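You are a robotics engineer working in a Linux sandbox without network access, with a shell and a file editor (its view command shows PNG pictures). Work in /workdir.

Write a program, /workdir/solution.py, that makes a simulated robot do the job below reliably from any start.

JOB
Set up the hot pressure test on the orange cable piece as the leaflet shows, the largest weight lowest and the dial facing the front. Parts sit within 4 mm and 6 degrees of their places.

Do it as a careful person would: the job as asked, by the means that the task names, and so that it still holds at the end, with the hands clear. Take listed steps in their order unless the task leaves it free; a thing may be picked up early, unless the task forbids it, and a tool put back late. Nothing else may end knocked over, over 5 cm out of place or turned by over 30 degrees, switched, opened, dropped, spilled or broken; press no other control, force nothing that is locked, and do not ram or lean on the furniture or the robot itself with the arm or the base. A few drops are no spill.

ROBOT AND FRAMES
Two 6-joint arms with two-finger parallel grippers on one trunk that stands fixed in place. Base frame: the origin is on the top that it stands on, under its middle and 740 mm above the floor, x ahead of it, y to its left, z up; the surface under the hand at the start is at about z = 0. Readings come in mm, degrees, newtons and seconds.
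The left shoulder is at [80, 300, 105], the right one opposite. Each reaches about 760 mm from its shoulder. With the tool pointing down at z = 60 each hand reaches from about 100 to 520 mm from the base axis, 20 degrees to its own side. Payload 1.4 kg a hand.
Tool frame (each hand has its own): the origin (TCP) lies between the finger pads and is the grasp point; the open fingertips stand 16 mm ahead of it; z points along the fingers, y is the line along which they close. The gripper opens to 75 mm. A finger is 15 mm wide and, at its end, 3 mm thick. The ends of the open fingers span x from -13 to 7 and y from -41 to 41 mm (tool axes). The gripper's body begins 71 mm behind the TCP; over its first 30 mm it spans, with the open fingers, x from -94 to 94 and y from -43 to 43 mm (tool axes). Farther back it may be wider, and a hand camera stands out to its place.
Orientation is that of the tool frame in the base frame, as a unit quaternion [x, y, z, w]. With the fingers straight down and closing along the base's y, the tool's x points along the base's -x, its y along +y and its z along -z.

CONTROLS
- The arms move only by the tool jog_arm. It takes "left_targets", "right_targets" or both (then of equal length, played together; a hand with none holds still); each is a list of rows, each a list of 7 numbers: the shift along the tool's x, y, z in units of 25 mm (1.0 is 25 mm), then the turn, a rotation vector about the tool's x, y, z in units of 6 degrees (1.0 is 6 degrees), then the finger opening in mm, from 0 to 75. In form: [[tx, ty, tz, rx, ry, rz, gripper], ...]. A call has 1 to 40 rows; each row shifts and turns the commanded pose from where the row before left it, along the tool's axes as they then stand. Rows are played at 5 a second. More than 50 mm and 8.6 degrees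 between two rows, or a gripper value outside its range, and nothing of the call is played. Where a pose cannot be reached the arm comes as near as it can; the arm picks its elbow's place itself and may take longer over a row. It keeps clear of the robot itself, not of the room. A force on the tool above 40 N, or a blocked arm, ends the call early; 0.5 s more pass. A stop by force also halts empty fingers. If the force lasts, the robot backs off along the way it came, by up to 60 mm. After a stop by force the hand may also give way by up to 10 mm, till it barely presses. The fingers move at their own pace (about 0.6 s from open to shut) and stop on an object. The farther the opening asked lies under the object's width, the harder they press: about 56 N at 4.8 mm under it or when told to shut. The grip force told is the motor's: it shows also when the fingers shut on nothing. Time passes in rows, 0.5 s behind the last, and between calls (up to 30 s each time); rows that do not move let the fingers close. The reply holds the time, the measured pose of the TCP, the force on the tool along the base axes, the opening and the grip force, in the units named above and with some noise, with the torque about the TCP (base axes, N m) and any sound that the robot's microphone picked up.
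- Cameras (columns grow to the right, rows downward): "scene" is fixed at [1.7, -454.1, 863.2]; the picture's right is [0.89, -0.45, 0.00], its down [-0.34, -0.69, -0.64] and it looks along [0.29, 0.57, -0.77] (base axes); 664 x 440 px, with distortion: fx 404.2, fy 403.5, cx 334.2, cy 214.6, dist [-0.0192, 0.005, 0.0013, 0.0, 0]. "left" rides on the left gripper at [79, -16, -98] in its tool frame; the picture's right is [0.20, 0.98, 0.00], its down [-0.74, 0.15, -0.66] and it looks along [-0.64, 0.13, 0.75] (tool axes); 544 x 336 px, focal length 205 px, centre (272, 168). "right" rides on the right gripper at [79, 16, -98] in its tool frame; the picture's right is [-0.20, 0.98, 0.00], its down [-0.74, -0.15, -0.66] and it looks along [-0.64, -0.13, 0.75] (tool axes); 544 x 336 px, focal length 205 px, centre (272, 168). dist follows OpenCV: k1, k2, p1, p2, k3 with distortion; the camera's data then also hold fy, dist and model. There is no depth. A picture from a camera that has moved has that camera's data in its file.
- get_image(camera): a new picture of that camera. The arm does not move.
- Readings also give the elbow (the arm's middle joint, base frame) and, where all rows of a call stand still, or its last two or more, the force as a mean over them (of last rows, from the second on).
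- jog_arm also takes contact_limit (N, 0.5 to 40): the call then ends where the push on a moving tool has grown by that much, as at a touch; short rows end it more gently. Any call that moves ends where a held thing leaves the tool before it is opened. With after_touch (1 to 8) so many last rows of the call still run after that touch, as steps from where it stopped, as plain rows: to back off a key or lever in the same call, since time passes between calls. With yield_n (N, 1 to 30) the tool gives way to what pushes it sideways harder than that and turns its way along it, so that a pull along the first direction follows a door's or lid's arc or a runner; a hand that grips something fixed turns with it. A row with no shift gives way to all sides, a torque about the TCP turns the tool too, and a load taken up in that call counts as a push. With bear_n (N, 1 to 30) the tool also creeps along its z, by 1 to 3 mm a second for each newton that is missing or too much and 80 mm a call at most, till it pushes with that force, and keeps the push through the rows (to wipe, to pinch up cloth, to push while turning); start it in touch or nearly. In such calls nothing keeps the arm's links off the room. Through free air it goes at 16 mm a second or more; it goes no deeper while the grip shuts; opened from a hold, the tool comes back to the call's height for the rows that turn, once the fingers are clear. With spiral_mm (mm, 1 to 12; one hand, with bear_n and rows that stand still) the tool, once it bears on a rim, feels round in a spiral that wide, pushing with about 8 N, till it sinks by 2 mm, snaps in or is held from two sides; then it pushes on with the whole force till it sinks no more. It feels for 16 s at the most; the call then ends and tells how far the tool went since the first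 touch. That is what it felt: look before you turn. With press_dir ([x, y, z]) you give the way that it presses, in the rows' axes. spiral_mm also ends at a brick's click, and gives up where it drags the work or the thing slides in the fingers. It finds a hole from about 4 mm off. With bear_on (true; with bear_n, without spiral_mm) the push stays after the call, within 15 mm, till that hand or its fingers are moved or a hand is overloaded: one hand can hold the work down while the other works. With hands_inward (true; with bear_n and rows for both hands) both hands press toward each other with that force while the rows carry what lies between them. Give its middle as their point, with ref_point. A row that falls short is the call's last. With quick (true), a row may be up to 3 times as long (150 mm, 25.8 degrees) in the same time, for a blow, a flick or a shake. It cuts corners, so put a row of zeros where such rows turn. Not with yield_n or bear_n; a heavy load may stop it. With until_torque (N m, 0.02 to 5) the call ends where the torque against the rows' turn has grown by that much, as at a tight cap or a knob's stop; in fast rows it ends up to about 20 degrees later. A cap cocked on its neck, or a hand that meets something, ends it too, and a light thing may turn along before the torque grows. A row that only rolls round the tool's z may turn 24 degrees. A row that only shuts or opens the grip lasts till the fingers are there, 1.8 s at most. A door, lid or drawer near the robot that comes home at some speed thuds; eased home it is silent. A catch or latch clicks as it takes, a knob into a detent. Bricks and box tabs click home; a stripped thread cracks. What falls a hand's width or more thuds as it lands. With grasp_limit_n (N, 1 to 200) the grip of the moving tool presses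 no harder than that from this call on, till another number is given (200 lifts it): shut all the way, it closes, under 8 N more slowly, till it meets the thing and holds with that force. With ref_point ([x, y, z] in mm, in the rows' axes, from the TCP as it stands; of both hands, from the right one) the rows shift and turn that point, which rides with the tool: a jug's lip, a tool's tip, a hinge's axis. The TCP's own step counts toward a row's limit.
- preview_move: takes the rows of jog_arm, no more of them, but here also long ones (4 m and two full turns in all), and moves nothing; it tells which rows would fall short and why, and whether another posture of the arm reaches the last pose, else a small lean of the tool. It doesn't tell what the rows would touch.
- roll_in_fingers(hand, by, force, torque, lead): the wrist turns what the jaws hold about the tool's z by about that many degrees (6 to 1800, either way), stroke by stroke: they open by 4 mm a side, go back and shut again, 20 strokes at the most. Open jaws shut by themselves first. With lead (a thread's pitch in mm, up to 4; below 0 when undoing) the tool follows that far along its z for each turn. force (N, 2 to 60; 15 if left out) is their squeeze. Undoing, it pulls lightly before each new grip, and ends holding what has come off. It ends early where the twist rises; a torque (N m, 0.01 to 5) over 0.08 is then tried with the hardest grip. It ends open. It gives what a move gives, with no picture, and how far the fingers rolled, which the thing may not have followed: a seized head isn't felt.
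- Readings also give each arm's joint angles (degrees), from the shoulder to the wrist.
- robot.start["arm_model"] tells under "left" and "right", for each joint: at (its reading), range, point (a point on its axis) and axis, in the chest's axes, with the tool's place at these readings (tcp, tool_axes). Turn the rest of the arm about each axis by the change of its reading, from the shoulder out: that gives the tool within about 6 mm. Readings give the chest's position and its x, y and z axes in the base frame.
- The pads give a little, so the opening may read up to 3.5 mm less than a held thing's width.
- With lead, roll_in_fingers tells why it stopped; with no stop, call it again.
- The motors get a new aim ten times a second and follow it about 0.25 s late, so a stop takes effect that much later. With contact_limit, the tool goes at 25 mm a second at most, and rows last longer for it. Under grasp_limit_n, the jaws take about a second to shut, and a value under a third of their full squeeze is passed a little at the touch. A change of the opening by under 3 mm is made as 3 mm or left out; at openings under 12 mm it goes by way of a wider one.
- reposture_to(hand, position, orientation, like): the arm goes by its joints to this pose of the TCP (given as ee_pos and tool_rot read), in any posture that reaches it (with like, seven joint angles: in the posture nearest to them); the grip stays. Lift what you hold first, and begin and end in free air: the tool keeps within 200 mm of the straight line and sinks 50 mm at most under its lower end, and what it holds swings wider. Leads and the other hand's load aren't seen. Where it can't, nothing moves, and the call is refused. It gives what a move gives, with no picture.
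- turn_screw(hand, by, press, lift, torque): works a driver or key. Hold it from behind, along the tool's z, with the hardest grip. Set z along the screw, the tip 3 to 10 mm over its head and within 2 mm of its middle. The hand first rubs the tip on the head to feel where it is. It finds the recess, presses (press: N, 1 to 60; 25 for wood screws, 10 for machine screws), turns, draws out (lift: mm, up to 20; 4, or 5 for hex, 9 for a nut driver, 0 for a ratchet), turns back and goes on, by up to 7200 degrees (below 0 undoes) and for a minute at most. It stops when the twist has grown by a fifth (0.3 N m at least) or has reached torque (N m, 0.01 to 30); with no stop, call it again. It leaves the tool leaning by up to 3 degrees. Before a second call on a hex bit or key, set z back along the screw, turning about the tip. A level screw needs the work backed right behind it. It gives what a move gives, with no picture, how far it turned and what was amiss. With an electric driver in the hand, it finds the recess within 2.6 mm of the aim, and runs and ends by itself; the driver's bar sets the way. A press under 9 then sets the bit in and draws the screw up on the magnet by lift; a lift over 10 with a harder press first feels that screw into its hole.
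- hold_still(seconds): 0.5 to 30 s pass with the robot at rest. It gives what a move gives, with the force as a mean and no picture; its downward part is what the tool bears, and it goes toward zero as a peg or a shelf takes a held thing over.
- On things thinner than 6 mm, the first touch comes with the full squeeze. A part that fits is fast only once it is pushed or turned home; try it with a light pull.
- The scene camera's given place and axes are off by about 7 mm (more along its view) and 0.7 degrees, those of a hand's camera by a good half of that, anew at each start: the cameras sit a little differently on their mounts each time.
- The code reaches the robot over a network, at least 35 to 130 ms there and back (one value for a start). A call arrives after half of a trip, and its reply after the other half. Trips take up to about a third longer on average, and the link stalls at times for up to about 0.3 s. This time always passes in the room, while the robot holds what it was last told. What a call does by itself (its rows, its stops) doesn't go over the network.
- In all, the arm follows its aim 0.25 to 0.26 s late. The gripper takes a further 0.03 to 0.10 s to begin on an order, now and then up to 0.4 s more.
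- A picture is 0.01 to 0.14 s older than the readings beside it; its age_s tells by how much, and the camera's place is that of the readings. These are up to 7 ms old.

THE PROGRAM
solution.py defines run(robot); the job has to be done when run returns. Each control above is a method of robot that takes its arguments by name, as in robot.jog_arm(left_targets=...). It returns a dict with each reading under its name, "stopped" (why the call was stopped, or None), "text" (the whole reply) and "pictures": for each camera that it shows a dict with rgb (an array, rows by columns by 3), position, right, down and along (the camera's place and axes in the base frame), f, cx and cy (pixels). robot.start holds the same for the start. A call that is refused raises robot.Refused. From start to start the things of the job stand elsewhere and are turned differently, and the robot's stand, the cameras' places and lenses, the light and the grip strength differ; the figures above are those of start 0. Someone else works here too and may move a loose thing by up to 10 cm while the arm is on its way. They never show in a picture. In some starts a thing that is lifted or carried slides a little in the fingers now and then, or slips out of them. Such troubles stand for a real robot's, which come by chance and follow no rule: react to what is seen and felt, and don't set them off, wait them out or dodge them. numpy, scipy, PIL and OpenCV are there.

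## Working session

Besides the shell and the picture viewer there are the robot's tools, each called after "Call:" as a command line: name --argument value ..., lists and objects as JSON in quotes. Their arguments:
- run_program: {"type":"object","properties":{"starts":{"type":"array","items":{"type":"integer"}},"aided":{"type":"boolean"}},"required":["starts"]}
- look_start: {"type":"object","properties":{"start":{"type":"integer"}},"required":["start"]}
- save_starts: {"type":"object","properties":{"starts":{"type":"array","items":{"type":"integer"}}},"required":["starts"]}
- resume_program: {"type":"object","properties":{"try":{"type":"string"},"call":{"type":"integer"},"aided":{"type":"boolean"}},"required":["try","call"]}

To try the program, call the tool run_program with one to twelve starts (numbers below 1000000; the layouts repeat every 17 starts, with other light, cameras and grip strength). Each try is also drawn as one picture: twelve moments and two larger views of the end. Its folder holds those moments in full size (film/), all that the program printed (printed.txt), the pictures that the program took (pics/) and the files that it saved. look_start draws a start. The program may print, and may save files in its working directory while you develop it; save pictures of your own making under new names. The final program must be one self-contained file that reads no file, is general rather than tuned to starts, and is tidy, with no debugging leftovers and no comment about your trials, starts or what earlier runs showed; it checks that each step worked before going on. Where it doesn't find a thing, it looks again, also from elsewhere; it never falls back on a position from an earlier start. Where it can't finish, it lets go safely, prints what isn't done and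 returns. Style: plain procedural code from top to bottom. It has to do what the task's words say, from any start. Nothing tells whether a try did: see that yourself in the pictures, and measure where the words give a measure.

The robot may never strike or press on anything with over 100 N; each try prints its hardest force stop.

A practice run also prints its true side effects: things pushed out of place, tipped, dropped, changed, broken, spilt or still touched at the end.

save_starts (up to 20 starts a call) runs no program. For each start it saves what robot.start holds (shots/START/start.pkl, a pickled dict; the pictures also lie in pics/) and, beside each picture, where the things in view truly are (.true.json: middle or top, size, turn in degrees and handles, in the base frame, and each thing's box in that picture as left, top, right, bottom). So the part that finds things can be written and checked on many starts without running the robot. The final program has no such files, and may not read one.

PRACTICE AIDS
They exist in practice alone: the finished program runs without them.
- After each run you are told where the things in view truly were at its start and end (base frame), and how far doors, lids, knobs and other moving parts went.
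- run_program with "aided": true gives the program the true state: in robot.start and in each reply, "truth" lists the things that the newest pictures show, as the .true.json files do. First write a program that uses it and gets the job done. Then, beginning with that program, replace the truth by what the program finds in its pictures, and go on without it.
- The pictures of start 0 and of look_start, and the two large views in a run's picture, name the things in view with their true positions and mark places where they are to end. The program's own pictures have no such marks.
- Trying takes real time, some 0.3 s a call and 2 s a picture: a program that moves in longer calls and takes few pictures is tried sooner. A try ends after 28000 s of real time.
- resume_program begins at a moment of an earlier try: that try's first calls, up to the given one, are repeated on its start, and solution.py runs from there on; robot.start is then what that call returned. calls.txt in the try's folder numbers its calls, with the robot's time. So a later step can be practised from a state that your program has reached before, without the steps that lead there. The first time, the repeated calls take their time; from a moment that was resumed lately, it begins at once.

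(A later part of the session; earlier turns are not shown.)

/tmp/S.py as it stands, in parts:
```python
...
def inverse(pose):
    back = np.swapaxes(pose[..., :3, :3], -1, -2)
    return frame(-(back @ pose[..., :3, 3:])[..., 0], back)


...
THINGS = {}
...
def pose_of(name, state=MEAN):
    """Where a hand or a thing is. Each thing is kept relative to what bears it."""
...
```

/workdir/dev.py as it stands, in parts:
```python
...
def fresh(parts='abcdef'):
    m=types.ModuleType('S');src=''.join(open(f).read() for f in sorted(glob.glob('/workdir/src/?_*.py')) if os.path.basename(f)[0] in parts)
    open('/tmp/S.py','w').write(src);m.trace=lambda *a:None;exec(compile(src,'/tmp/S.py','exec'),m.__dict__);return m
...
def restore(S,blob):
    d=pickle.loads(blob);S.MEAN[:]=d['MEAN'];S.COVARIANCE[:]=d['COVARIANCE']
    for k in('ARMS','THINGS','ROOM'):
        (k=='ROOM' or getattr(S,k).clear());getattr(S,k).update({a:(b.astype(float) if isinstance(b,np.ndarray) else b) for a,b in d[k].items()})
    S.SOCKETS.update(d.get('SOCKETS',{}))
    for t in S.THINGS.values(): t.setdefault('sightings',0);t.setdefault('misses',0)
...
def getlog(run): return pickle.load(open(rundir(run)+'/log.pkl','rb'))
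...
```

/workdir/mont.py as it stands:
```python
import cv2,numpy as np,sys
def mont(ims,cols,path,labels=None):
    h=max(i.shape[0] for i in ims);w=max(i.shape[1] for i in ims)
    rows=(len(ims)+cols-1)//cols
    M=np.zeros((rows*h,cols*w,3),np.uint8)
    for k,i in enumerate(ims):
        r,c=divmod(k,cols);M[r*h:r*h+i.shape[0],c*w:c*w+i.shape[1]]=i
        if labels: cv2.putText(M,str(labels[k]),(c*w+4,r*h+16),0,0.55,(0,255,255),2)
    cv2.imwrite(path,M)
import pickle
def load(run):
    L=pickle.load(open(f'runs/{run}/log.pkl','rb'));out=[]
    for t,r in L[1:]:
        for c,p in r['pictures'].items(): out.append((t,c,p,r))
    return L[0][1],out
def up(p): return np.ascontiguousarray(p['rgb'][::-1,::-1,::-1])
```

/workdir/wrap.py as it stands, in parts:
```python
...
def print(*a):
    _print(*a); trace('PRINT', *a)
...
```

```bash
cd /workdir; sed -n 1,330p src/d_job.py
```

```text
# ---------------------------------------------------------------- grasps and seats

def grasps(point, azimuths, leans, width, best_lean, room=None, extra=0):
    """Tool poses that pinch a thing at this point. room is how far below it the fingertips may go."""
    table = []
    for azimuth in azimuths:
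        for lean in leans:
            cos, sin = np.cos(np.radians(lean)), np.sin(np.radians(lean))
            depths, aside = (0, 5, 9, 12.5), 0
            if room is not None:
                aside = np.clip(lean / 8, -3, 3)
                depths = [max(16.5 + ((6.5 - abs(aside)) * abs(sin) - room) / cos, 0)]
            for depth in depths:
                pose = shift(*point) @ turn('z', azimuth) @ turn('y', -lean) @ DOWN @ shift(-aside, 0, -depth)
                table.append((pose, width, extra + ((lean - best_lean) / 25) ** 2 + 0.3 * depth * (room is None)))
    return table


ROUND, HALVES = turn('z', np.arange(0, 360, 15)), turn('z', np.array([0, 180]))
THICKNESS = dict(zip(WEIGHTS, (12, 9.5, 8)))
GRASPS = {
    'cable': [grasp for x in (-39, 39) for grasp in grasps((x, 0, 0), [0], range(-30, 61, 15), 22, 15)],
    'yoke': grasps((0, 0, 60), range(0, 180, 15), range(-105, 106, 15), 10, 20)
    + [(shift(x, 0, 18) @ turn('x', 90) @ pose, width, cost) for x in (-30, 30)
       for pose, width, cost in grasps((0, 0, 0), [0, 180], range(-30, 31, 15), 12, 0, 9, 24)],
    'bridge': grasps((0, 0, 6), [0], range(-45, 46, 9), 24, 10, 5)
    + grasps((0, 0, 17), range(0, 180, 15), range(-36, 37, 9), 17, 10, 4, 4),
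    'gauge': grasps((0, 0, 21), [-90, 90], range(-130, 131, 10), 53, 50)
    + grasps((0, 0, 21), [0, 180], range(0, 101, 10), 20, 50)
    + [(shift(z=21) @ turn('y', skew) @ pose, width, cost) for skew in (-55, -30, 30, 55)
       for pose, width, cost in grasps((0, 0, 0), [-90, 90], (65, 90, 115), 53, 90, extra=12)],
}
GRASPS.update({name: grasps((0, 0, 100), [0], range(-110, 111, 10), 12, 20)
               + grasps((0, 0, 75), [0], range(40, 111, 10), 12, 20) for name in RODS})
GRASPS.update({name: grasps((0, 0, THICKNESS[name] / 2), [0], range(-30, 41, 5), width, 5, THICKNESS[name] / 2 - 1)
               for name, width in zip(WEIGHTS, (52, 42, 32))})
# The turns that leave a thing as it was.
SAME = {name: ROUND for name in RODS + WEIGHTS}
SAME.update(yoke=HALVES, bridge=HALVES, gauge=ROUND[:1],
            cable=(HALVES[:, None] @ turn('x', np.arange(0, 360, 15))).reshape(-1, 4, 4))
# In the leaflet's order: the height of each part's seat, and how far above it the part first meets its guides.
SEATS = {'outer rod': (14.5, 27), 'inner rod': (14.5, 27), 'cable': (45.6, 9), 'yoke': (56.5, 106.5),
         'large weight': (80, 51), 'medium weight': (92, 39), 'small weight': (101.7, 29.5),
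         'bridge': (149, 18), 'gauge': (185, 40)}
GUIDES = dict(zip(SEATS, ['base'] * 3 + [RODS[0]] + ['yoke'] * 3 + [RODS[0], 'bridge']))
SOCKETS = {}


def seat_of(name):
    """Where a part belongs. The dial faces the side of the base that has the label."""
    yaw = 90 if name == 'cable' else 180 if name == 'gauge' and ROOM['front'] < 0 else 0
    return pose_of('base') @ shift(SOCKETS.get(name, 0), 0, SEATS[name][0]) @ turn('z', yaw)


def foot_of(name, pose):
    """The point of a part at this pose that goes into its guides first."""
    return pose[:3] @ [0, 0, -54 * (name == 'gauge'), 1]


def mouth_of(name):
    """Where a part has to be as it first meets what guides it."""
    pose = seat_of(name) @ shift(z=SEATS[name][1])
    if name in ('yoke', 'bridge'):
        tops = np.array([pose_of(rod)[:3] @ [0, 0, 153, 1] for rod in RODS])
        x, y, _ = (tops[1] - tops[0]) @ pose[:3, :3]
        pose = frame(tops.mean(0), pose[:3, :3]) @ turn('z', np.degrees(np.arctan(y / x)))
        return pose @ shift(z=-4.5 if name == 'yoke' else -0.5)
    if name in WEIGHTS:
        return frame(pose_of('yoke')[:3] @ [0, 0, 74.5, 1], pose[:3, :3])
    if name == 'gauge':
        return frame(pose_of('bridge')[:3] @ [0, 0, 22, 1], pose[:3, :3]) @ shift(z=54)
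    return pose


def most_like(name, pose, model):
    """Of the poses in which a thing is just as in this one, the one that is turned most like the model."""
    spins = SAME[name]
    if len(spins) > 2:
        spins = (HALVES[:, None] @ turn('x' if name == 'cable' else 'z', np.arange(360))).reshape(-1, 4, 4)
    return (pose @ spins)[np.linalg.norm(step_between(model, pose @ spins)[:, 3:], axis=1).argmin()]


def seated(name):
    """Whether a part was seen to stand in its place. Guides leave less play than the camera's error."""
    if name not in present() or THINGS[name]['on'] != 'base':
        return False
    off = step_between(most_like(name, seat_of(name), pose_of(name)), pose_of(name))
    trace('seated?', name, off)  # dev
    return (np.hypot(*off[:2]) < (3 if name == 'cable' else 4.5) and off[2] < 4.5
            and np.hypot(*off[3:5]) < 6 and abs(off[5]) < 3.5)


# ---------------------------------------------------------------- planning

# Postures in which something went wrong, to be shunned from then on.
SETBACKS = {hand: np.zeros((0, 6)) for hand in SIDE}
# The points of a hand that are the first to meet the top.
OUTPOSTS = np.array([[x, y, z] for x, z in ((0, 16), (-94, -66), (95, -98)) for y in (-16, 16)], float)


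def note_setback(hand, tool):
    SETBACKS[hand] = np.vstack([SETBACKS[hand], np.nan_to_num(angles_for(hand, tool))])


def rate(hand, name, tools, gap, lift):
    """Merit of taking or leaving a thing with the tool at these poses; below 0 it can't be done."""
    shape = tools.shape[:-2]
    tools, gap = tools.reshape(-1, 4, 4), np.broadcast_to(gap, shape).ravel()
    merit = np.full(len(tools), -99.)
    rows = np.flatnonzero((tools[:, 2, 2] < 0.2) & (carry(tools, OUTPOSTS)[..., 2].min(1) > -5))
    rows = rows[joint_room(angles_for(hand, tools[rows])) > 1]
    if not len(rows):
        return merit.reshape(shape)
    q = angles_for(hand, np.stack([tools[rows] @ shift(z=-back) for back in (0, 20, 45)]
                                  + [shift(z=lift * share) @ tools[rows] for share in (0.5, 1)], 1))
    room = joint_room(q).min(1)
    for width in np.unique(gap):
        able = np.flatnonzero((gap[rows] == width) & (room > 1))
        for some in (able[k:k + 400] for k in range(0, len(able), 400)):
            clear = clearance(hand, q[some].reshape(-1, 6), width, [name, OTHER[hand]]).reshape(-1, 5)
            clear = (clear - [0, 1, 2, 2, 2]).min(1)
            strain = np.maximum(55 - q[some, :, 2].min(1), 0) / 8 + np.abs(q[some, 0, 4]) / 30
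            ease = 30 - 60 / np.clip(clear, 2.5, 30) - strain - 12 / np.minimum(room[some], 12)
            setbacks = (np.abs(q[some, :1] - SETBACKS[hand]).max(2) < 14).sum(1)
            merit[rows[some]] = np.where(clear > 2.5, np.maximum(ease, 0.1) - 9 * setbacks, clear - 10)
    return merit.reshape(shape)


@cache
def grasp_table(name):
    """The grasps in which the open hand clears the thing. A narrow miss or a poor view of its foot costs extra."""
    table = []
    for grasp, width, cost in GRASPS[name]:
        balls = hand_balls('left', min(width + 20, 75))
        points = carry(grasp @ shift(z=-np.array([0, 20, 45])), balls[:, :3])
        room = (np.min([distance(solid, points) for solid in SHAPES[name]], 0) - balls[:, 3]).min()
        _, along, depth = foot_of(name, inverse(grasp @ camera_seat('left')))
        if room > (0.5 if name == 'bridge' else 4):
            table.append((grasp, width, cost + 3 * max(4 - room, 0) + 10 * ramp(abs(along) / max(depth, 1), 0.5, 0.8)))
    return table


def lift_of(name, on, pose):
    """How far a thing at this pose has to go straight up to be free of this bearer."""
    if on == 'base':
        return seat_of(name)[2, 3] + SEATS[name][1] + 12 - pose[2, 3]
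    return 52 if on == 'holder' else 30


def opening_for(width, on):
    return np.minimum(np.add(width, 10 if on == 'base' else 20), 75)


def rate_grasps(hand, name, poses, on, tools, widths, costs):
    """Merit of each of these grasps, for the thing at each of these poses."""
    merit = rate(hand, name, poses[:, None] @ np.array(tools), opening_for(widths, on), lift_of(name, on, poses[0]))
    return np.where(merit > 0, 30 + merit - np.array(costs) / 2, -999)


def ways_to_hold(name, pose, on, handicap=0):
    """The ways to hold a thing at this pose, each with its merit, hand, tool pose in the thing and width."""
    tools, widths, costs = zip(*grasp_table(name))
    ways = []
    for hand in SIDE:
        merit = rate_grasps(hand, name, pose @ SAME[name], on, tools, widths, costs)
        ways += [dict(merit=merit[:, k].max() - handicap, hand=hand, grasp=SAME[name][merit[:, k].argmax()] @ tools[k],
                      width=widths[k], cost=costs[k], pose=pose) for k in np.flatnonzero(merit.max(0) > 0)]
    return ways


def best_ways(name, ways, poses, on):
    """For each pose, the best of these ways to hold a thing that serves there too: merit, index and spin."""
    spins = SAME[name]
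    merit = np.full((len(poses) * len(spins), len(ways) + 1), -999.)
    for hand in SIDE:
        own = [k for k, way in enumerate(ways) if way['hand'] == hand]
        if own:
            there, *grasps = ([ways[k][key] for k in own] for key in ('merit', 'grasp', 'width', 'cost'))
            merit[:, own] = there + rate_grasps(hand, name, (poses[:, None] @ spins).reshape(-1, 4, 4), on, *grasps)
    merit = merit.reshape(len(poses), -1)
    spin, index = np.divmod(merit.argmax(1), len(ways) + 1)
    return merit.max(1), index, spins[spin]


def free_poses(name, hands=tuple(SIDE)):
    """Poses in which a thing can be laid down on clear green top, at spots spread over these arms' reach."""
    room = np.min([ROOM['space'] - 25, FOOT_DISTANCE - 100, np.hypot(GRID[..., 0] + 20, GRID[..., 1]) - 70], 0)
    for other in set(THINGS) - {name}:
        local = carry(inverse(pose_of(other)), GRID + [0, 0, 8])
        room = np.min([room] + [distance(solid, local) for solid in SHAPES[other]], 0)
    ends = corners(SHAPES[name])
    middle = (ends.min(0) + ends.max(0)) / 2
    reach = np.min([np.linalg.norm(GRID - arm_foot(hand)[:3, 3], axis=2) for hand in hands], 0)
    merit = np.minimum(room - np.linalg.norm(ends - middle, axis=1).max(), 57) - 0.075 * np.abs(reach - 300)
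    usable = (reach < 430) & (room > 35) & (cv2.blur(np.float32(ROOM['green'] > 0), (9, 9)) > 0.6)
    lies = {'yoke': LIES[name][1:], 'gauge': LIES[name], 'cable': LIES[name][1:]}.get(name, LIES[name][:1])
    poses = [np.zeros((0, 4, 4))]
    while usable.any() and len(poses) < 10 * len(lies):
        spot = GRID[usable][merit[usable].argmax()]
        for lie in lies:
            lie = frame(-(lie[:3] @ [*middle, 1]) * [1, 1, 0]) @ lie
            poses.append(frame(spot) @ ROUND[::24 if name in WEIGHTS else 2] @ lie)
        usable &= np.linalg.norm(GRID - spot, axis=2) > 110
    poses = np.vstack(poses)
    return poses[room[cells_of(carry(poses, ends))].min(1) > 15]


def assorted(ways):
    """The best few ways of each hand, and some of the others."""
    hands = [sorted((way for way in ways if way['hand'] == hand), key=lambda way: -way['merit']) for hand in SIDE]
    return [way for own in hands for way in own[:3] + own[3::len(own) // 12 + 1]]


def ways_to_finish(name):
    """The ways to hold a part in its seat. If need be, a weight slides the last bit by itself, and the gauge
    goes in askew and is turned from there."""
    ways = ways_to_hold(name, seat_of(name), 'base')
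    if name in WEIGHTS:
        ways += ways_to_hold(name, shift(z=9) @ seat_of(name), 'base', 12)
    if name == 'gauge':
        askew = seat_of(name) @ ROUND[2:-1]
        for pose, merit in zip(askew, best_ways(name, assorted(ways), askew, 'base')[0]):
            if merit > 0:
                ways += ways_to_hold(name, pose, 'base', 18 + max(105 - merit, 0))
    return ways


def plan(name):
    """A hand, grasp and width to take a part with, and the pose and bearer to bring it to.

    That is its seat if one grasp serves well at both ends, and else a place on the top to grasp it anew."""
    pose, on, finals, step = pose_of(name), THINGS[name]['on'], ways_to_finish(name), None
    (best,), (index,), (spin,) = best_ways(name, finals, pose[None], on)
    trace('direct', name, len(finals), best)  # dev
    if best > 0:
        way = finals[index]
        step = way['hand'], spin @ way['grasp'], way['width'], way['pose'], 'base'
    if best < 80 and finals and len(poses := free_poses(name)):
        ways = assorted(ways_to_hold(name, pose, on))
        there, choice, _ = best_ways(name, ways, poses, None)
        onward = best_ways(name, assorted(finals), poses, None)[0]
        halfway = np.random.uniform(20, 25, len(poses)) + 10 * ramp(np.linalg.norm(poses[:, :3, 3] - MIDDLE, axis=1), 500, 0)
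        shaky = (name == 'yoke') & (poses[:, 2, 2] > 0.5)
        merit = np.minimum(there, np.maximum(onward, halfway)) * (1 - 0.3 * shaky)
        k = (merit + 0.2 * np.maximum(there, onward)).argmax()
        trace('via', there[k], onward[k], poses[k][:3, 3])  # dev
        if merit[k] > max(best, 0) + 15:
            way = ways[choice[k]]
            step = way['hand'], way['grasp'], way['width'], poses[k], None
    return step


# ---------------------------------------------------------------- handling

def attach(name, on, pose, spread, pivot):
    """Put a thing on a new bearer. Its spread holds for shifts along and turns about the pivot's axes."""
    put(name, on, pose, np.zeros(6))
    slopes = step_between(pose, pivot @ nudge(0.01 * np.diag(spread)) @ inverse(pivot) @ pose) / 0.01
    COVARIANCE[SLOT[name], SLOT[name]] = slopes.T @ slopes


def backed_off(hand, tool, gap, ignore):
    """The tool drawn back along its z as far as is free, up to 75 mm."""
    poses = tool @ shift(z=-np.arange(20, 76, 5))
    q = angles_for(hand, poses)
    free = joint_room(q) > 1
    free[free] = clearance(hand, q[free], gap, ignore) > 3
    return poses[max(np.append(free, False).argmin() - 1, 0)]


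def find(robot, name):
    """See to it that a thing's place is known: look where it was last, then everywhere, and ever more leniently."""
    for leniency in (0, 0.08, 0.16):
        if name in present():
            break
        ROOM.update(unseen=np.ones(HOME.shape), leniency=leniency)
        if name in THINGS:
            near = np.linalg.norm(GRID - pose_of(name)[:3, 3] * [1, 1, 0], axis=2)
            explore(robot, [name], ramp(near, 260, 40) ** 2, 5)
        ROOM['dropped'] |= not explore(robot, [name], WITHIN_REACH, 8)
    ROOM['leniency'] = 0
    return name in present()


def approach(robot, name, hand, grasp):
    """Bring the open fingers round a thing. False if it is not where it was, or they don't get there."""
    planned = pose_of(name)
    for final in (False, True):
        look(robot, hand)
        pose = most_like(name, pose_of(name), planned)
        trace('pick', name, 'off', step_between(planned, pose), 'to go', step_between(pose_of(hand), pose @ grasp))  # dev
        off = step_between(planned @ grasp, pose @ grasp)
        if not (final or name in present()) or np.linalg.norm(off[:3]) > 12 or np.linalg.norm(off[3:]) > 12:
            return False
        if not (final or slide(robot, hand, pose @ grasp @ shift(z=-20))) or settle(robot, hand, pose @ grasp, 1.3) > 4:
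            note_setback(hand, planned @ grasp)
            return False
    return True


def pick(robot, name, hand, grasp, width):
    """Grasp a thing. False if the fingers don't get hold of it."""
    planned, opening = pose_of(name) @ grasp, opening_for(width, THINGS[name]['on'])
    above = backed_off(hand, planned, opening, [OTHER[hand]])
    grip(robot, hand, opening)
    if not go(robot, hand, angles_for(hand, above)):
        note_setback(hand, planned)
        return False
    if approach(robot, name, hand, grasp):
        in_hand = inverse(pose_of(hand)) @ pose_of(name)
        grip(robot, hand, 0)
        trace('gap', ARMS[hand]['gap'], width)  # dev
        if width - 5 < ARMS[hand]['gap'] < width + 2.5:
            attach(name, hand, in_hand, [1.2, 1.5, 1.2, 2, 3, 2], np.eye(4))
            ARMS[hand]['hold'] = ARMS[hand]['gap']
            return True
        grip(robot, hand, min(max(opening, ARMS[hand]['gap'] + 10), 75))
        note_setback(hand, planned)
        THINGS[name]['lost'] = True
    slide(robot, hand, above)
    return False


def holds(robot, name, hand):
    """Whether the thing is still in the fingers. If it has just slipped out, note where to look for it."""
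    if THINGS[name]['on'] != hand:
        return False
    if ARMS[hand]['gap'] < ARMS[hand]['hold'] - 2:
```

```bash
cd /workdir; sed -n 330,620p src/d_job.py; cat wrap.py drops.py
```

```text
    if ARMS[hand]['gap'] < ARMS[hand]['hold'] - 2:
        grip(robot, hand, 0)
        loosen(name, stray_spread(name))
        ARMS[hand]['hold'] = ARMS[hand]['gap']
    if ARMS[hand]['gap'] > 3.5:
        return True
    print(f'The {name} slipped out of the fingers.')
    pose, seat = pose_of(name), seat_of(name)
    if np.hypot(*(pose - seat)[:2, 3]) < 6:
        put(name, 'base', inverse(pose_of('base')) @ frame(seat[:3, 3], pose[:3, :3]), [1.5, 1.5, 3, 2, 2, 5])
    else:
        put(name, None, frame(pose[:3, 3] * [1, 1, 0]) @ LIES[name][-1], lying_spread(name))
    THINGS[name]['lost'] = ROOM['dropped'] = True
    slide(robot, hand, backed_off(hand, pose_of(hand), 0, [name]))
    grip(robot, hand, 75 if clearance(hand, ARMS[hand]['q'][None], 75, [name])[0] > 10 else 20)
    look(robot, hand)
    return False


def let_go(robot, name, hand, on, pose, spread):
    """Ease the push, open the fingers, draw the hand back and see where the thing has stayed."""
    follow(robot, hand, [ARMS[hand]['q']], free=False)
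    grip(robot, hand, opening_for(ARMS[hand]['gap'] + 1, on))
    pose = inverse(pose_of(on)) @ pose
    attach(name, on, pose, spread, frame(pose[:3, 3]))
    slide(robot, hand, backed_off(hand, pose_of(hand), ARMS[hand]['gap'], [name]))
    if look(robot, hand)['seen'].get(name) is False:
        THINGS[name]['lost'] = True


def tool_for(name, hand, pose):
    """The tool's pose that brings the held thing to this one."""
    return pose @ inverse(pose_of(name)) @ pose_of(hand)


def bring(robot, name, hand, pose):
    """Carry the held thing to this pose."""
    goal = np.clip(angles_for(hand, tool_for(name, hand, pose)), LOWEST + 2, HIGHEST - 2)
    arrived = go(robot, hand, goal)
    if not holds(robot, name, hand):
        return False
    loosen(name, 0.3 * stray_spread(name))
    return arrived


def line_up(robot, name, hand, spin, eyes):
    """Line the held part up just over its guides, by these hands' cameras."""
    for up, tolerance, looks in ((10, 1.5, eyes[:-1]), (4, 0.6, eyes)):
        for eye in looks:
            look(robot, eye)
        off = step_between(mouth_of(name) @ spin, pose_of(name))
        trace('over', off)  # dev
        if 'base' not in present() or THINGS[name]['misses'] > 1 or np.hypot(*off[:2]) > 30 or off[2] < 0:
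            return False
        tool = tool_for(name, hand, shift(z=up) @ mouth_of(name) @ spin)
        if settle(robot, hand, tool, tolerance, foot_of(name, inverse(pose_of(hand)) @ pose_of(name))) > 4 * tolerance:
            note_setback(hand, tool_for(name, hand, seat_of(name) @ spin))
            return False
    return True


def lower(robot, name, hand, pose, slack):
    """Lower the held thing to within slack of this pose. Friction holds a stretched arm back by several
    millimetres, so aim deeper until the thing gets there or the hand bears down on something."""
    deeper = 0
    for _ in range(4):
        moving = slide(robot, hand, tool_for(name, hand, shift(z=-deeper) @ pose), 4, free=False)
        lag = pose_of(name)[2, 3] - pose[2, 3]
        trace('   lag', step_between(pose, pose_of(name))[:3], ARMS[hand]['force'])  # dev
        if not moving or lag < slack or ARMS[hand]['force'][2] > 4.5 or deeper + lag > 24:
            break
        deeper += min(lag, 6)
    return moving and lag < slack


def sink(robot, name, hand, spin, eyes, short):
    """Lower the lined-up part down its guides, to so far short of its seat. True if it can be let go."""
    way = mouth_of(name)[2, 3] - seat_of(name)[2, 3]
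    for depth in np.arange(15, way - short - 6, 24):
        pose = moved(mouth_of(name), step_between(mouth_of(name), seat_of(name)) * depth / way) @ spin
        if not lower(robot, name, hand, pose, 5):
            return False
        if depth == 15 and len(eyes) > 1:
            look(robot, eyes[0])
            trace('   entered', foot_of(name, pose_of(name)) - foot_of(name, pose))  # dev
            if np.hypot(*(foot_of(name, pose_of(name)) - foot_of(name, pose))[:2]) > 5:
                return False
    for _ in range(2):
        lower(robot, name, hand, shift(z=short - 1) @ seat_of(name) @ spin, 2.5)
        look(robot, eyes[0])
        off = foot_of(name, pose_of(name)) - foot_of(name, seat_of(name))
        trace('down', step_between(seat_of(name) @ spin, pose_of(name)), ARMS[hand]['force'])  # dev
        if off[2] < np.clip(way / 3, 3.5, 13):
            return np.hypot(*off[:2]) < 7
    return False


def lift_to(robot, name, hand, height):
    """Lift the held thing straight up until it is seen at this height, even if it slides in the fingers."""
    for _ in range(3):
        if pose_of(name)[2, 3] > height - 6 or not holds(robot, name, hand):
            break
        slide(robot, hand, shift(z=height - pose_of(name)[2, 3]) @ pose_of(hand), free=False)
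        if holds(robot, name, hand):
            look(robot, hand)


def insert(robot, name, hand, goal):
    """Put the held part down its guides to the goal, turned in the handiest way, and let go of it."""
    short, aside = goal[2, 3] - seat_of(name)[2, 3], np.zeros(2)
    spins = frame([0, 0, 0], (inverse(seat_of(name)) @ goal)[:3, :3]) @ SAME[name]
    for attempt in range(7):
        if not (holds(robot, name, hand) and find(robot, 'base')) or THINGS[name]['misses'] > 3:
            return
        tools = tool_for(name, hand, shift(z=short) @ seat_of(name) @ spins)
        merit = rate(hand, name, tools, ARMS[hand]['gap'] + 10, lift_of(name, 'base', goal))
        spin = shift(*aside) @ spins[merit.argmax()]
        trace('insert', name, 'merit', merit.max(), aside)  # dev
        if merit.max() < -9:
            return
        if not bring(robot, name, hand, shift(z=24) @ mouth_of(name) @ spin):
            note_setback(hand, tools[merit.argmax()])
            continue
        in_view = look(robot, hand)['seen'].get(GUIDES[name]) and name != 'gauge'
        watched = (attempt or not in_view) and watch(robot, hand, foot_of(name, mouth_of(name)))
        eyes = [OTHER[hand], hand] if watched else [hand]
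        down = line_up(robot, name, hand, spin, eyes) and sink(robot, name, hand, spin, eyes, short)
        for part in borne_by('base'):
            loosen(part, [0.4, 0.4, 0.2, 0.4, 0.4, 0.3])
        if not holds(robot, name, hand):
            return
        if down:
            pose = shift(z=seat_of(name)[2, 3] - pose_of(name)[2, 3]) @ pose_of(name)
            let_go(robot, name, hand, 'base', pose, [1.5, 1.5, 2, 1.5, 1.5, 2])
            return
        print(f'The {name} did not go in.')
        drift = (foot_of(name, inverse(mouth_of(name)) @ pose_of(name)))[:2] - aside
        aside = -drift * min(0.6, 1.5 / np.hypot(*drift)) + np.random.normal(0, 0.7 * (attempt > 1), 2)
        loosen(name, 0.5 * stray_spread(name))
        lift_to(robot, name, hand, mouth_of(name)[2, 3] + 20)
    note_setback(hand, tools[merit.argmax()])


def turn_gauge(robot, hand, goal):
    """Turn the held gauge about its stem in the bush, until its dial faces as at the goal, and let go of it."""
    foot = pose_of('gauge')[:3, 3]
    for _ in range(3):
        arc = straight(frame(foot, pose_of('gauge')[:3, :3]), frame(foot, goal[:3, :3]), spin=2)
        path = angles_for(hand, tool_for('gauge', hand, arc))
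        if joint_room(path).min() < 0 or not follow(robot, hand, path, free=False):
            note_setback(hand, pose_of(hand))
            break
        look(robot, hand)
        trace('turned', step_between(goal, pose_of('gauge')))  # dev
        if abs(step_between(goal, pose_of('gauge'))[5]) < 1.5:
            break
    let_go(robot, 'gauge', hand, 'base', pose_of('gauge'), [1, 1, 1, 1, 1, 3])


def lay_down(robot, name, hand, poses, on=None):
    """Put the held thing down at the handiest of these poses, if any is within reach."""
    poses = (poses[:, None] @ SAME[name]).reshape(-1, 4, 4)
    for _ in range(3):
        if not (len(poses) and holds(robot, name, hand)):
            return
        lift = lift_of(name, on, poses[0])
        merit = rate(hand, name, tool_for(name, hand, poses), ARMS[hand]['gap'] + 10, lift)
        pose = poses[merit.argmax()]
        trace('lay', name, merit.max(), pose[:3, 3])  # dev
        if merit.max() < -9:
            return
        local = inverse(pose_of(on)) @ pose
        if bring(robot, name, hand, shift(z=lift + 10) @ pose):
            look(robot, hand)
            pose, foot = pose_of(on) @ local, (inverse(pose_of(hand)) @ pose_of(name))[:3, 3]
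            if settle(robot, hand, tool_for(name, hand, shift(z=47 if on else 10) @ pose), 1.2, foot) < (3 if on else 8):
                if not on or lower(robot, name, hand, shift(z=29) @ pose, 5):
                    lower(robot, name, hand, shift(z=-3) @ pose, 1.5)
            if holds(robot, name, hand) and pose_of(name)[2, 3] < pose[2, 3] + 8:
                let_go(robot, name, hand, on, pose, np.minimum(lying_spread(name), 4))
                return
        if holds(robot, name, hand):
            note_setback(hand, tool_for(name, hand, pose))
            lift_to(robot, name, hand, pose[2, 3] + lift)


def set_aside(robot, name, hand):
    """Free a hand of its load: on any clear spot, and a little above it if the fingers are in the way."""
    for up in (0, 10, 25):
        if THINGS[name]['on'] == hand:
            lay_down(robot, name, hand, shift(z=up) @ free_poses(name, [hand]))


# ---------------------------------------------------------------- the job

def survey(robot):
    """Raise both hands and look round until all things and the base's front are known."""
    set_up(robot.start)
    for hand in SIDE:
        interpret(hand, robot.start['pictures'][hand]['rgb'])
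    for hand in SIDE:
        rise(robot, hand)
        look(robot, hand)
    explore(robot, NAMES, WITHIN_REACH, 25)
    for last in (False, False, True):
        for name in present():
            if THINGS[name]['sightings'] < 2:
                view(robot, name)
                THINGS[name]['lost'] |= last and THINGS[name]['sightings'] < 2
    explore(robot, NAMES, WITHIN_REACH, 10)
    trace('found', missing(), ROOM['front'])  # dev
    if not all(find(robot, name) for name in ('base', *RODS)):
        return False
    for _ in range(6):
        if abs(ROOM['front']) < 8:
            view(robot, 'base')
    return True


def order_of_work():
    """The leaflet's order. The rod that is the easier to take comes first and gets the farther socket."""
    rods = sorted(RODS, key=lambda rod: -max(
        (way['merit'] for way in ways_to_hold(rod, pose_of(rod), THINGS[rod]['on'])), default=0))
    nearer = 55 if (inverse(pose_of('base')) @ pose_of(rods[0]))[0, 3] > 0 else -55
    SOCKETS.update(zip(rods, (-nearer, nearer)))
    return rods + [name for name in SEATS if name not in RODS]


def view(robot, name):
    """Look at a thing from a new place."""
    ROOM['unseen'][:] = 1
    explore(robot, [None], ramp(np.linalg.norm(GRID - pose_of(name)[:3, 3], axis=2), 130, 60), 1)


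def move_part(robot, name, hand, grasp, width, goal, on):
    """Carry out one step of a plan. A part that can't be got to its goal is put back."""
    bearer, from_seat = THINGS[name]['on'], inverse(seat_of(name)) @ goal
    if not pick(robot, name, hand, grasp, width):
        return
    origin, goal = pose_of(name), seat_of(name) @ from_seat if on else goal
    if name == 'gauge' and on == 'base' and np.linalg.norm(step_between(goal, origin)[:3]) < 6:
        turn_gauge(robot, hand, goal)
        return
    lift_to(robot, name, hand, origin[2, 3] + lift_of(name, bearer, origin))
    if on == 'base':
        insert(robot, name, hand, goal)
    else:
        lay_down(robot, name, hand, goal[None])
    if bearer != 'base':
        lay_down(robot, name, hand, origin[None], bearer)
    set_aside(robot, name, hand)


def mount(robot, name):
    """Get one part into its place, grasping it anew as often as that takes."""
    for _ in range(20):
        hand = THINGS.get(name, {}).get('on')
        if hand in ARMS:
            THINGS[name]['misses'] = 0
            insert(robot, name, hand, seat_of(name))
            set_aside(robot, name, hand)
        elif not (find(robot, 'base') and find(robot, name)) or seated(name):
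            break
        elif step := plan(name):
            trace('plan', name, step[0], step[2], step[4], 'lean', np.degrees(np.arccos(-(pose_of(name) @ step[1])[2, 2])))  # dev
            move_part(robot, name, *step)
        else:
            view(robot, name)
    return seated(name)


def run(robot):
    try:
        if survey(robot) and all(mount(robot, name) for name in order_of_work()):
            view(robot, 'base')
    except robot.Refused as refusal:
        print('The robot refused a call:', refusal)
    for hand in SIDE:
        for name in borne_by(hand):
            set_aside(robot, name, hand)
        travel(robot, hand, TUCKED + [25 * SIDE[hand], 0, 0, 0, 0, 0])
    left = [name for name in SEATS if not seated(name)]
    print('Not done: ' + ', '.join(left) + ' not in place.' if left else 'The test is set up.')


# ================================================================ dev wrapper
import pickle, time, traceback
np.set_printoptions(precision=1, suppress=True, linewidth=200)
LOG = []; NCALL = [0]; T0 = time.time(); TRUTH = {}; TRACE = open('trace.txt', 'w'); _print = print
def print(*a):
    _print(*a); trace('PRINT', *a)
def trace(*a):
    _print('[%d %.0fs]' % (NCALL[0], time.process_time()), *[round(float(x), 2) if isinstance(x, (float, np.floating)) else x for x in a], flush=True, file=TRACE)
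def state():
    return pickle.dumps(dict(MEAN=MEAN, COVARIANCE=COVARIANCE.astype(np.float64), ARMS=ARMS, THINGS=THINGS, SOCKETS=SOCKETS, ROOM={k: (v.astype(np.float16) if isinstance(v, np.ndarray) else v) for k, v in ROOM.items()}))
class Logged:
    def __init__(s, r): s.r = r; s.start = r.start; s.Refused = r.Refused
    def __getattr__(s, n):
        f = getattr(s.r, n)
        def g(**k):
            r = f(**k); NCALL[0] += 1
            LOG.append((n, k, dict(r), NCALL[0]))
            return r
        return g
_run, _interpret = run, interpret
STATES = []
def interpret(hand, rgb):
    import zlib
    STATES.append((NCALL[0], hand, zlib.compress(state(), 1)))
    p = _interpret(hand, rgb)
    if DEBUG: trace('   look', len(STATES) - 1, hand[0], ' '.join('%s%s%.0f/%d' % (n[:3], {True: '+', False: '-', None: '?'}[v], 100 * p['fits'][n]['score'], p['fits'][n]['count']) for n, v in p['seen'].items() if n in p['fits'] and (v is not None or p['fits'][n]['count'] > 14)))
    return p
DEBUG = True
def run(robot):
    try:
        _run(Logged(robot))
    except Exception:
        print(traceback.format_exc())
    finally:
        trace('end')
        pickle.dump(dict(start=dict(robot.start), log=LOG, states=STATES, final=state()), open('log.pkl', 'wb'))


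# dev: open the fingers during lifts, to exercise the recovery
import random as _random
DROPPED = {}
class Dropper(Logged):
    def jog_arm(s, **k):
        h = 'left' if 'left_targets' in k else 'right'; rows = k[h + '_targets']; call = Logged.__getattr__(s, 'jog_arm')
        for name in borne_by(h):
            if name not in DROPPED:
                DROPPED[name] = (pose_of(h)[:3, 3], _random.choice([25, 30, 35, 50, 75, 110]) if _random.random() < 0.55 else 1e9)
            p0, d = DROPPED[name]; T = pose_of(h)
            for i, r in enumerate(rows):
                T = T @ nudge(np.array(r[:6]) * ROW_UNITS)
                if np.linalg.norm(T[:3, 3] - p0) > d + 4:
                    DROPPED[name] = (p0, 1e9); g = min(ARMS[h]['gap'] + 8, 75); trace('INJECT', name, d)
                    r = dict(call(**{h + '_targets': rows[:i + 1] + [[0] * 7] + [[0] * 6 + [g]] * 3 + [[0] * 7] * 4}))
                    r['stopped'] = 'injected'
                    if r[h + '_finger_gap'] > 3.5: trace('   still held', r[h + '_finger_gap'])
                    return r
        return call(**k)
def run(robot):
    try:
        _run(Dropper(robot))
    except Exception:
        print(traceback.format_exc())
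    finally:
        trace('end')
        pickle.dump(dict(start=dict(robot.start), log=LOG, states=STATES, final=state()), open('log.pkl', 'wb'))
```

```bash
cd /workdir; cat tr.sh tt.sh see.py crop.py dev.py rp.py ed.py; ls runs | tail -12
```

```text
#!/bin/bash
# summary of a run's trace
for r in "$@"; do echo "== $r"; grep -E "INJECT|brushed|plan |slipped|slid|did not|stopped|met some|flipped|Not done|Trace|lay " runs/$r/trace.txt | sed -E 's/\[([0-9]+) [0-9]+s\] +/\1:/; s/ weight//; s/ rod//; s/PRINT //; s/plan //; s/ [0-9]+ base lean / /; s/(\.[0-9])[0-9]+/\1/g; s/left/l/; s/right/r/; s/; the commanded.*//' | tr '\n' '|'; echo; done
#!/bin/bash
# tt.sh RUN a b [keep regex of names]
k=${4:-xxx}
awk -F'[[ ]' -v a=$2 -v b=$3 '$2>=a && $2<=b' runs/$1/trace.txt | python -c "
import sys,re
for l in sys.stdin:
    l=re.sub(r' ([a-z]{3})[-+?]\d+/\d+',lambda m:m.group(0) if re.match('$k',m.group(1)) else '',l.rstrip())
    print(re.sub(r' +',' ',re.sub(r' \d+s\]',']',l))[:150])"
from dev import *
# python see.py RUN k1,k2[,..] [scale] [raw]
S=fresh();D=getlog(sys.argv[1]);ims=[];sc=float(sys.argv[3]) if len(sys.argv)>3 else 1.4
for k in map(int,sys.argv[2].split(',')):
    h,rgb=at_look(S,D,k);pic=S.interpret(h,rgb)
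    ims.append(draw(S,pic,rgb,sc) if len(sys.argv)<5 else cv2.resize(np.ascontiguousarray(rgb[::-1,::-1,::-1]),None,fx=sc,fy=sc,interpolation=cv2.INTER_CUBIC))
mont(ims,min(2 if sc>1.05 else 3,len(ims)),'v/a.png',sys.argv[2].split(','))
from dev import *
# python crop.py name run:k,k run:k ... ; zoomed raw + overlay
S=fresh();name=[n for n in S.NAMES if n.startswith(sys.argv[1])][0];ims=[]
for a in sys.argv[2:]:
    run,ks=a.split(':');D=getlog(run)
    for k in map(int,ks.split(',')):
        h,rgb=at_look(S,D,k);pic=S.interpret(h,rgb)
        T=S.inverse(S.camera_of(h))@S.pose_of(name);uv=S.project(h,S.carry(T,S.corners(S.SHAPES[name])))
        lo=np.maximum(uv.min(0)-10,0).astype(int);hi=np.minimum(uv.max(0)+10,[544,336]).astype(int);s=min(760/(hi-lo)[0],420/(hi-lo)[1])
        im=cv2.resize(np.ascontiguousarray((255*(rgb[lo[1]:hi[1],lo[0]:hi[0],::-1]/255.)**.7).astype(np.uint8)),None,fx=s,fy=s,interpolation=cv2.INTER_CUBIC)
        P,_,sd,_=S.contour(pic,S.SHAPES[name],T,S.scenery(h,[o for o in S.present() if o!=name]))
        for u in S.project(h,S.carry(T,P)): cv2.circle(im,tuple(((u-lo+.5)*s*16-8).round().astype(int)),18,(255,0,255),-1,cv2.LINE_AA,4)
        ims.append(im[::-1,::-1])
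mont(ims,2 if max(i.shape[1] for i in ims)>450 else 4,'v/a.png')
import sys,pickle,time,types,glob,os
import numpy as np,cv2
from mont import *
np.set_printoptions(precision=2,suppress=True,linewidth=170)
def fresh(parts='abcdef'):
    m=types.ModuleType('S');src=''.join(open(f).read() for f in sorted(glob.glob('/workdir/src/?_*.py')) if os.path.basename(f)[0] in parts)
    open('/tmp/S.py','w').write(src);m.trace=lambda *a:None;exec(compile(src,'/tmp/S.py','exec'),m.__dict__);return m
TN={'base':'pressure rig base','holder':'drilled plywood holder','rest':'plywood yoke rest','bridge':'gauge bridge','cable':'cable test piece','yoke':'load yoke','large weight':'large ring weight','medium weight':'medium ring weight','small weight':'small ring weight','gauge':'dent gauge','outer rod':'guide rod','inner rod':'guide rod'}
def err(S,name,truth):
    T=S.pose_of(name);e=S.corners(S.SHAPES[name]);c=S.carry(T,[(e.min(0)+e.max(0))/2])[0]
    ts=[t for t in truth if t['name']==TN[name]]
    if not ts: return None
    t=min(ts,key=lambda t:np.linalg.norm(c-t['centre']));yaw=np.degrees(np.arctan2(T[1,0],T[0,0]))
    dy=0 if 'weight' in name or 'rod' in name else (yaw-t['yaw']+90)%180-90
    return np.r_[c-t['centre']+[0,0,11*(name=='rest')],dy,np.degrees(np.arccos(abs(T[2,2])))-t['tilt']]
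def draw(S,pic,rgb,s=2,names=None):
    im=cv2.resize(np.ascontiguousarray(rgb[...,::-1]),None,fx=s,fy=s,interpolation=cv2.INTER_CUBIC);h=pic['hand'];txt=[]
    def one(n,T,col,label):
        P,_,sd,_=S.contour(pic,S.SHAPES[n],T,S.scenery(h,[o for o in S.THINGS if o!=n and not S.THINGS[o]['lost']]));uv=S.project(h,S.carry(T,P))
        for u in uv: cv2.circle(im,tuple(((u+.5)*s*16-8).round().astype(int)),int(5*s),col,-1,cv2.LINE_AA,4)
        if len(uv): txt.append((label,uv.mean(0)*s,col))
    for n in S.THINGS:
        if names and n not in names: continue
        f=pic['fits'].get(n,{});ok=pic['seen'].get(n)
        one(n,S.inverse(S.camera_of(h))@S.pose_of(n),(255,0,255) if ok else (255,255,0) if ok is None else (0,0,255),'%s %.2f/%d'%(n[:3],f.get('score',0),f.get('count',0)))
    for r in pic.get('tried',[]):
        if r['count'] and pic['fits'].get(r['name']) is not r: one(r['name'],r['pose'],(0,255,255),'?%s %.2f'%(r['name'][:3],r['merit']))
    im=np.ascontiguousarray(im[::-1,::-1])
    for l,u,col in txt: cv2.putText(im,l,(int(im.shape[1]-u[0])-30,int(im.shape[0]-u[1])-22),0,.42,col,1,cv2.LINE_AA)
    return im
import zlib,json
def restore(S,blob):
    d=pickle.loads(blob);S.MEAN[:]=d['MEAN'];S.COVARIANCE[:]=d['COVARIANCE']
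    for k in('ARMS','THINGS','ROOM'):
        (k=='ROOM' or getattr(S,k).clear());getattr(S,k).update({a:(b.astype(float) if isinstance(b,np.ndarray) else b) for a,b in d[k].items()})
    S.SOCKETS.update(d.get('SOCKETS',{}))
    for t in S.THINGS.values(): t.setdefault('sightings',0);t.setdefault('misses',0)
def rundir(run): return sorted(glob.glob(f'/workdir/runs/{run}'))[-1]
def getlog(run): return pickle.load(open(rundir(run)+'/log.pkl','rb'))
def at_look(S,D,k):
    n,h,b=D['states'][k];restore(S,zlib.decompress(b))
    r=D['start'] if n==0 else [l for l in D['log'] if l[3]==n][0][2]
    return h,r['pictures'][h]['rgb']
def truth_of(s):
    T={}
    for f in glob.glob(f'/workdir/shots/{s}/pics/*.true.json'):
        for t in json.load(open(f))['things']: T[(t['name'],tuple(t['centre']))]=t
    return list(T.values())
from dev import *
# python rp.py RUN k0 k1 : replay looks in sequence from the state at k0 (no grasp changes in between unless state reloaded)
S=fresh();D=getlog(sys.argv[1]);S.trace=print
for k in map(int,sys.argv[2].split(',')):
    h,rgb=at_look(S,D,k);p=S.interpret(h,rgb)
    print(k,h[0],' '.join('%s%s%.0f/%d'%(n[:3],{True:'+',False:'-',None:'?'}[v],100*p['fits'][n]['score'],p['fits'][n]['count']) for n,v in p['seen'].items() if n in p['fits'] and (v is not None or p['fits'][n]['count']>14)))
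import glob
def rep(old,new,count=1):
    hit=[f for f in glob.glob('/workdir/src/?_*.py') if old in open(f).read()]
    assert len(hit)==1,(len(hit),old[:70])
    s=open(hit[0]).read();assert count==0 or s.count(old)==count,(s.count(old),old[:70]);open(hit[0],'w').write(s.replace(old,new))
def func(name,new):
    import re
    for f in glob.glob('/workdir/src/?_*.py'):
        s=open(f).read();m=re.search(r'^def '+name+r'\(.*?(?=\n\n\n|\n*\Z)',s,re.S|re.M)
        if m: open(f,'w').write(s[:m.start()]+new.strip('\n')+s[m.end():] if new.strip() else s[:m.start()]+s[m.end():].lstrip('\n'));return
    raise KeyError(name)
017_start7
018_start4
019_start34
019_start35
019_start36
019_start37
019_start38
019_start39
019_start40
019_start43
019_start44
019_start45
```

```bash
cd /workdir; grep -n "bridge" runs/019_start35/trace.txt | head -30; tail -5 runs/019_start35/trace.txt | cut -c1-200; echo; tail -30 runs/019_start40/trace.txt | cut -c1-200
```

```text
296:[382 109s] direct bridge 56 107.2
297:[382 109s] plan bridge left 17 base lean 18.19
300:[386 110s] pick bridge off [ 0. -0.  0. -0. -0. -0.] to go [-14.3 -16.8 -77.    0.6   0.9  -0. ]
302:[391 111s] pick bridge off [ 0.  -0.1  0.  -0.  -0.  -0. ] to go [-1.8 -0.5 -0.3 -0.1  0.  -0. ]
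304:[394 111s] INJECT bridge 30
306:[396 111s] PRINT The bridge slipped out of the fingers.
308:[399 112s] direct bridge 56 -943.23
310:[402 113s]       strayed bridge [-18.   0.   0.] 42.35 -0.9 0.95
312:[402 114s] direct bridge 56 -943.23
315:[404 116s] direct bridge 57 -943.23
318:[406 119s] direct bridge 56 -943.23
321:[408 121s] direct bridge 56 -943.23
324:[410 123s] direct bridge 56 -943.23
328:[413 125s] direct bridge 55 -943.23
331:[415 127s] direct bridge 55 -943.22
334:[417 130s] direct bridge 56 -943.23
337:[419 131s] direct bridge 55 -943.22
340:[422 133s] direct bridge 55 -943.22
343:[424 135s] direct bridge 55 -943.22
346:[426 137s] direct bridge 55 -943.22
349:[428 139s] direct bridge 55 -943.22
352:[430 141s] direct bridge 56 -943.22
355:[432 144s] direct bridge 57 -943.22
358:[434 146s] direct bridge 56 -943.22
361:[436 148s] direct bridge 57 -943.22
364:[438 150s] direct bridge 57 -943.22
374:[442 153s] PRINT Not done: bridge, gauge not in place.
[442 153s] seated? large weight [ 1.3  0.1  0.8 -0.1 -0.4  0.1]
[442 153s] seated? medium weight [ 1.5  0.5 -0.9 -0.8  0.7 -0.1]
[442 153s] seated? small weight [ 0.7 -0.2  0.1 -0.6  0.4  0. ]
[442 153s] PRINT Not done: bridge, gauge not in place.
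[442 153s] end

[43 19s] lay inner rod -49.18 [506.3 241.7  31. ]
[43 19s] insert inner rod merit -99.0 [0. 0.]
[43 19s] lay inner rod -99.0 [440.  356.5   6. ]
[43 19s] lay inner rod -99.0 [440.  356.5  16. ]
[43 19s] lay inner rod -49.18 [506.3 241.7  31. ]
[43 19s] insert inner rod merit -99.0 [0. 0.]
[43 19s] lay inner rod -99.0 [440.  356.5   6. ]
[43 19s] lay inner rod -99.0 [440.  356.5  16. ]
[43 20s] lay inner rod -49.18 [506.3 241.7  31. ]
[43 20s] insert inner rod merit -99.0 [0. 0.]
[43 20s] lay inner rod -99.0 [440.  356.5   6. ]
[43 20s] lay inner rod -99.0 [440.  356.5  16. ]
[43 20s] lay inner rod -49.18 [506.3 241.7  31. ]
[43 20s] insert inner rod merit -99.0 [0. 0.]
[43 20s] lay inner rod -99.0 [440.  356.5   6. ]
[43 20s] lay inner rod -99.0 [440.  356.5  16. ]
[43 20s] lay inner rod -49.18 [506.3 241.7  31. ]
[43 20s] insert inner rod merit -99.0 [0. 0.]
[43 20s] lay inner rod -99.0 [440.  356.5   6. ]
[43 20s] lay inner rod -99.0 [440.  356.5  16. ]
[43 20s] lay inner rod -49.18 [506.3 241.7  31. ]
[43 20s] insert inner rod merit -99.0 [0. 0.]
[43 20s] lay inner rod -99.0 [440.  356.5   6. ]
[43 20s] lay inner rod -99.0 [440.  356.5  16. ]
[43 20s] lay inner rod -49.18 [506.3 241.7  31. ]
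[43 20s] lay inner rod -99.0 [440.  356.5   6. ]
[43 20s] lay inner rod -99.0 [440.  356.5  16. ]
[43 20s] lay inner rod -49.18 [506.3 241.7  31. ]
[45 21s] PRINT Not done: outer rod, inner rod, cable, yoke, large weight, medium weight, small weight, bridge, gauge not in place.
[45 21s] end
```

```bash
cd /workdir; ./tt.sh 019_start40 10 43 'inn|out|bas' | head -60; for s in 35 37 45; do ./tt.sh 019_start$s 0 999 bri | grep -A8 "INJECT bridge"; done
```

```text
[10] look 6 l bas+82/195 out+94/44 inn+93/58
[12] look 7 r
[12] found [] -26.49
[12] direct inner rod 165 109.96
[12] plan inner rod left 12 base lean 10.28
[15] look 8 l bas+89/21 inn+74/73
[15] pick inner rod off [ 0.4 -0. -0.1 -0.2 0. -0.1] to go [ 3. 13.5 -66.5 -0.2 -1.1 -0.4]
[18] look 9 l inn+72/91
[18] pick inner rod off [ 0.3 -0.3 -0.2 -0.2 0.1 -0.1] to go [ 0.6 -1.8 2.8 -0.1 0. 0.2]
[20] gap 11.0 12
[20] INJECT inner rod 35
[21] still held 10.8
[21] PRINT The left arm stopped: injected
[22] look 10 l inn?42/61
[24] strayed inner rod [ 0. 0. -18.] 9.37 -0.33 0.56
[24] look 11 l inn+56/83
[26] look 12 l inn+64/77
[26] insert inner rod merit 25.88 [0. 0.]
[30] look 13 l bas+80/149 inn+70/74
[30] over [ 5.6 2.9 22.2 0.4 -0.5 0.3]
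[39] strayed inner rod [ 0. 0. -18.] 26.02 17.24 0.91
[39] look 14 l bas+79/133 inn+91/50
[39] over [-0.2 3.5 -8.6 -0.8 0.2 0.1]
[39] PRINT The inner rod did not go in.
[41] look 15 l bas+75/129 inn+89/58
[43] look 16 l bas+77/126 inn+94/58
[43] insert inner rod merit -99.0 [-1.5 -0.1]
[43] lay inner rod -99.0 [281.7 373.3 5.6]
[43] lay inner rod -99.0 [440. 356.5 6. ]
[43] lay inner rod -99.0 [440. 356.5 16. ]
[43] lay inner rod -49.18 [506.3 241.7 31. ]
[43] insert inner rod merit -99.0 [0. 0.]
[43] lay inner rod -99.0 [440. 356.5 6. ]
[43] lay inner rod -99.0 [440. 356.5 16. ]
[43] lay inner rod -49.18 [506.3 241.7 31. ]
[43] insert inner rod merit -99.0 [0. 0.]
[43] lay inner rod -99.0 [440. 356.5 6. ]
[43] lay inner rod -99.0 [440. 356.5 16. ]
[43] lay inner rod -49.18 [506.3 241.7 31. ]
[43] insert inner rod merit -99.0 [0. 0.]
[43] lay inner rod -99.0 [440. 356.5 6. ]
[43] lay inner rod -99.0 [440. 356.5 16. ]
[43] lay inner rod -49.18 [506.3 241.7 31. ]
[43] insert inner rod merit -99.0 [0. 0.]
[43] lay inner rod -99.0 [440. 356.5 6. ]
[43] lay inner rod -99.0 [440. 356.5 16. ]
[43] lay inner rod -49.18 [506.3 241.7 31. ]
[43] insert inner rod merit -99.0 [0. 0.]
[43] lay inner rod -99.0 [440. 356.5 6. ]
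[43] lay inner rod -99.0 [440. 356.5 16. ]
[43] lay inner rod -49.18 [506.3 241.7 31. ]
[43] insert inner rod merit -99.0 [0. 0.]
[43] lay inner rod -99.0 [440. 356.5 6. ]
[43] lay inner rod -99.0 [440. 356.5 16. ]
[43] lay inner rod -49.18 [506.3 241.7 31. ]
[43] insert inner rod merit -99.0 [0. 0.]
[43] lay inner rod -99.0 [440. 356.5 6. ]
[43] lay inner rod -99.0 [440. 356.5 16. ]
[43] lay inner rod -49.18 [506.3 241.7 31. ]
[43] insert inner rod merit -99.0 [0. 0.]
[394] INJECT bridge 30
[395] PRINT The left arm stopped: injected
[396] PRINT The bridge slipped out of the fingers.
[399] look 118 l bri+70/118
[399] direct bridge 56 -943.23
[399] via -999.0 107.94 [240. 540. 0.]
[402] strayed bridge [-18. 0. 0.] 42.35 -0.9 0.95
[402] look 119 r bri+95/83
[402] direct bridge 56 -943.23
[326] INJECT bridge 35
[327] PRINT The left arm stopped: injected
[328] PRINT The bridge slipped out of the fingers.
[331] look 90 l bri+90/100
[331] direct bridge 60 -943.35
[331] via -999.0 107.95 [ 280. -500. 0.]
[333] look 91 l bri+94/147
[333] direct bridge 60 -943.35
[333] via -999.0 107.95 [ 280. -500. 0.]
[476] INJECT bridge 35
[477] PRINT The right arm stopped: injected
[478] PRINT The bridge slipped out of the fingers.
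[481] look 121 r bri+72/75
[481] direct bridge 59 -943.18
[481] via -999.0 107.95 [ 220. -170. 0.]
[484] look 122 r bri+65/91
[484] direct bridge 59 -943.18
[484] via -999.0 108.01 [280. 530. 0.]
```

```bash
cd /workdir; cat > a.py <<'E'
from dev import *
for s in (35,37,45):
    S=fresh();D=getlog('019_start%d'%s);restore(S,D['final'])
    T=S.pose_of('bridge');print(s,T.round(2), S.THINGS['bridge']['on'])
S=fresh();D=getlog('019_start40');restore(S,D['final'])
print((S.inverse(S.pose_of('left'))@S.pose_of('inner rod')).round(2))
E
OMP_NUM_THREADS=1 python a.py; python crop.py bri 019_start35:119 019_start37:91 019_start45:122
```

```text
35 [[  0.82   0.58   0.   424.09]
 [  0.58  -0.82  -0.01  21.91]
 [ -0.     0.01  -1.    13.09]
 [  0.     0.     0.     1.  ]] None
37 [[  0.96   0.27  -0.02 244.2 ]
 [  0.27  -0.96   0.04 331.78]
 [ -0.01  -0.04  -1.    15.88]
 [  0.     0.     0.     1.  ]] None
45 [[  0.98  -0.2   -0.02  86.44]
 [ -0.2   -0.98  -0.03 121.39]
 [ -0.01   0.03  -1.    15.57]
 [  0.     0.     0.     1.  ]] None
[[  0.94  -0.26   0.2  -35.95]
 [ -0.27  -0.96  -0.     2.27]
 [  0.19  -0.05  -0.98 140.85]
 [  0.     0.     0.     1.  ]]
```

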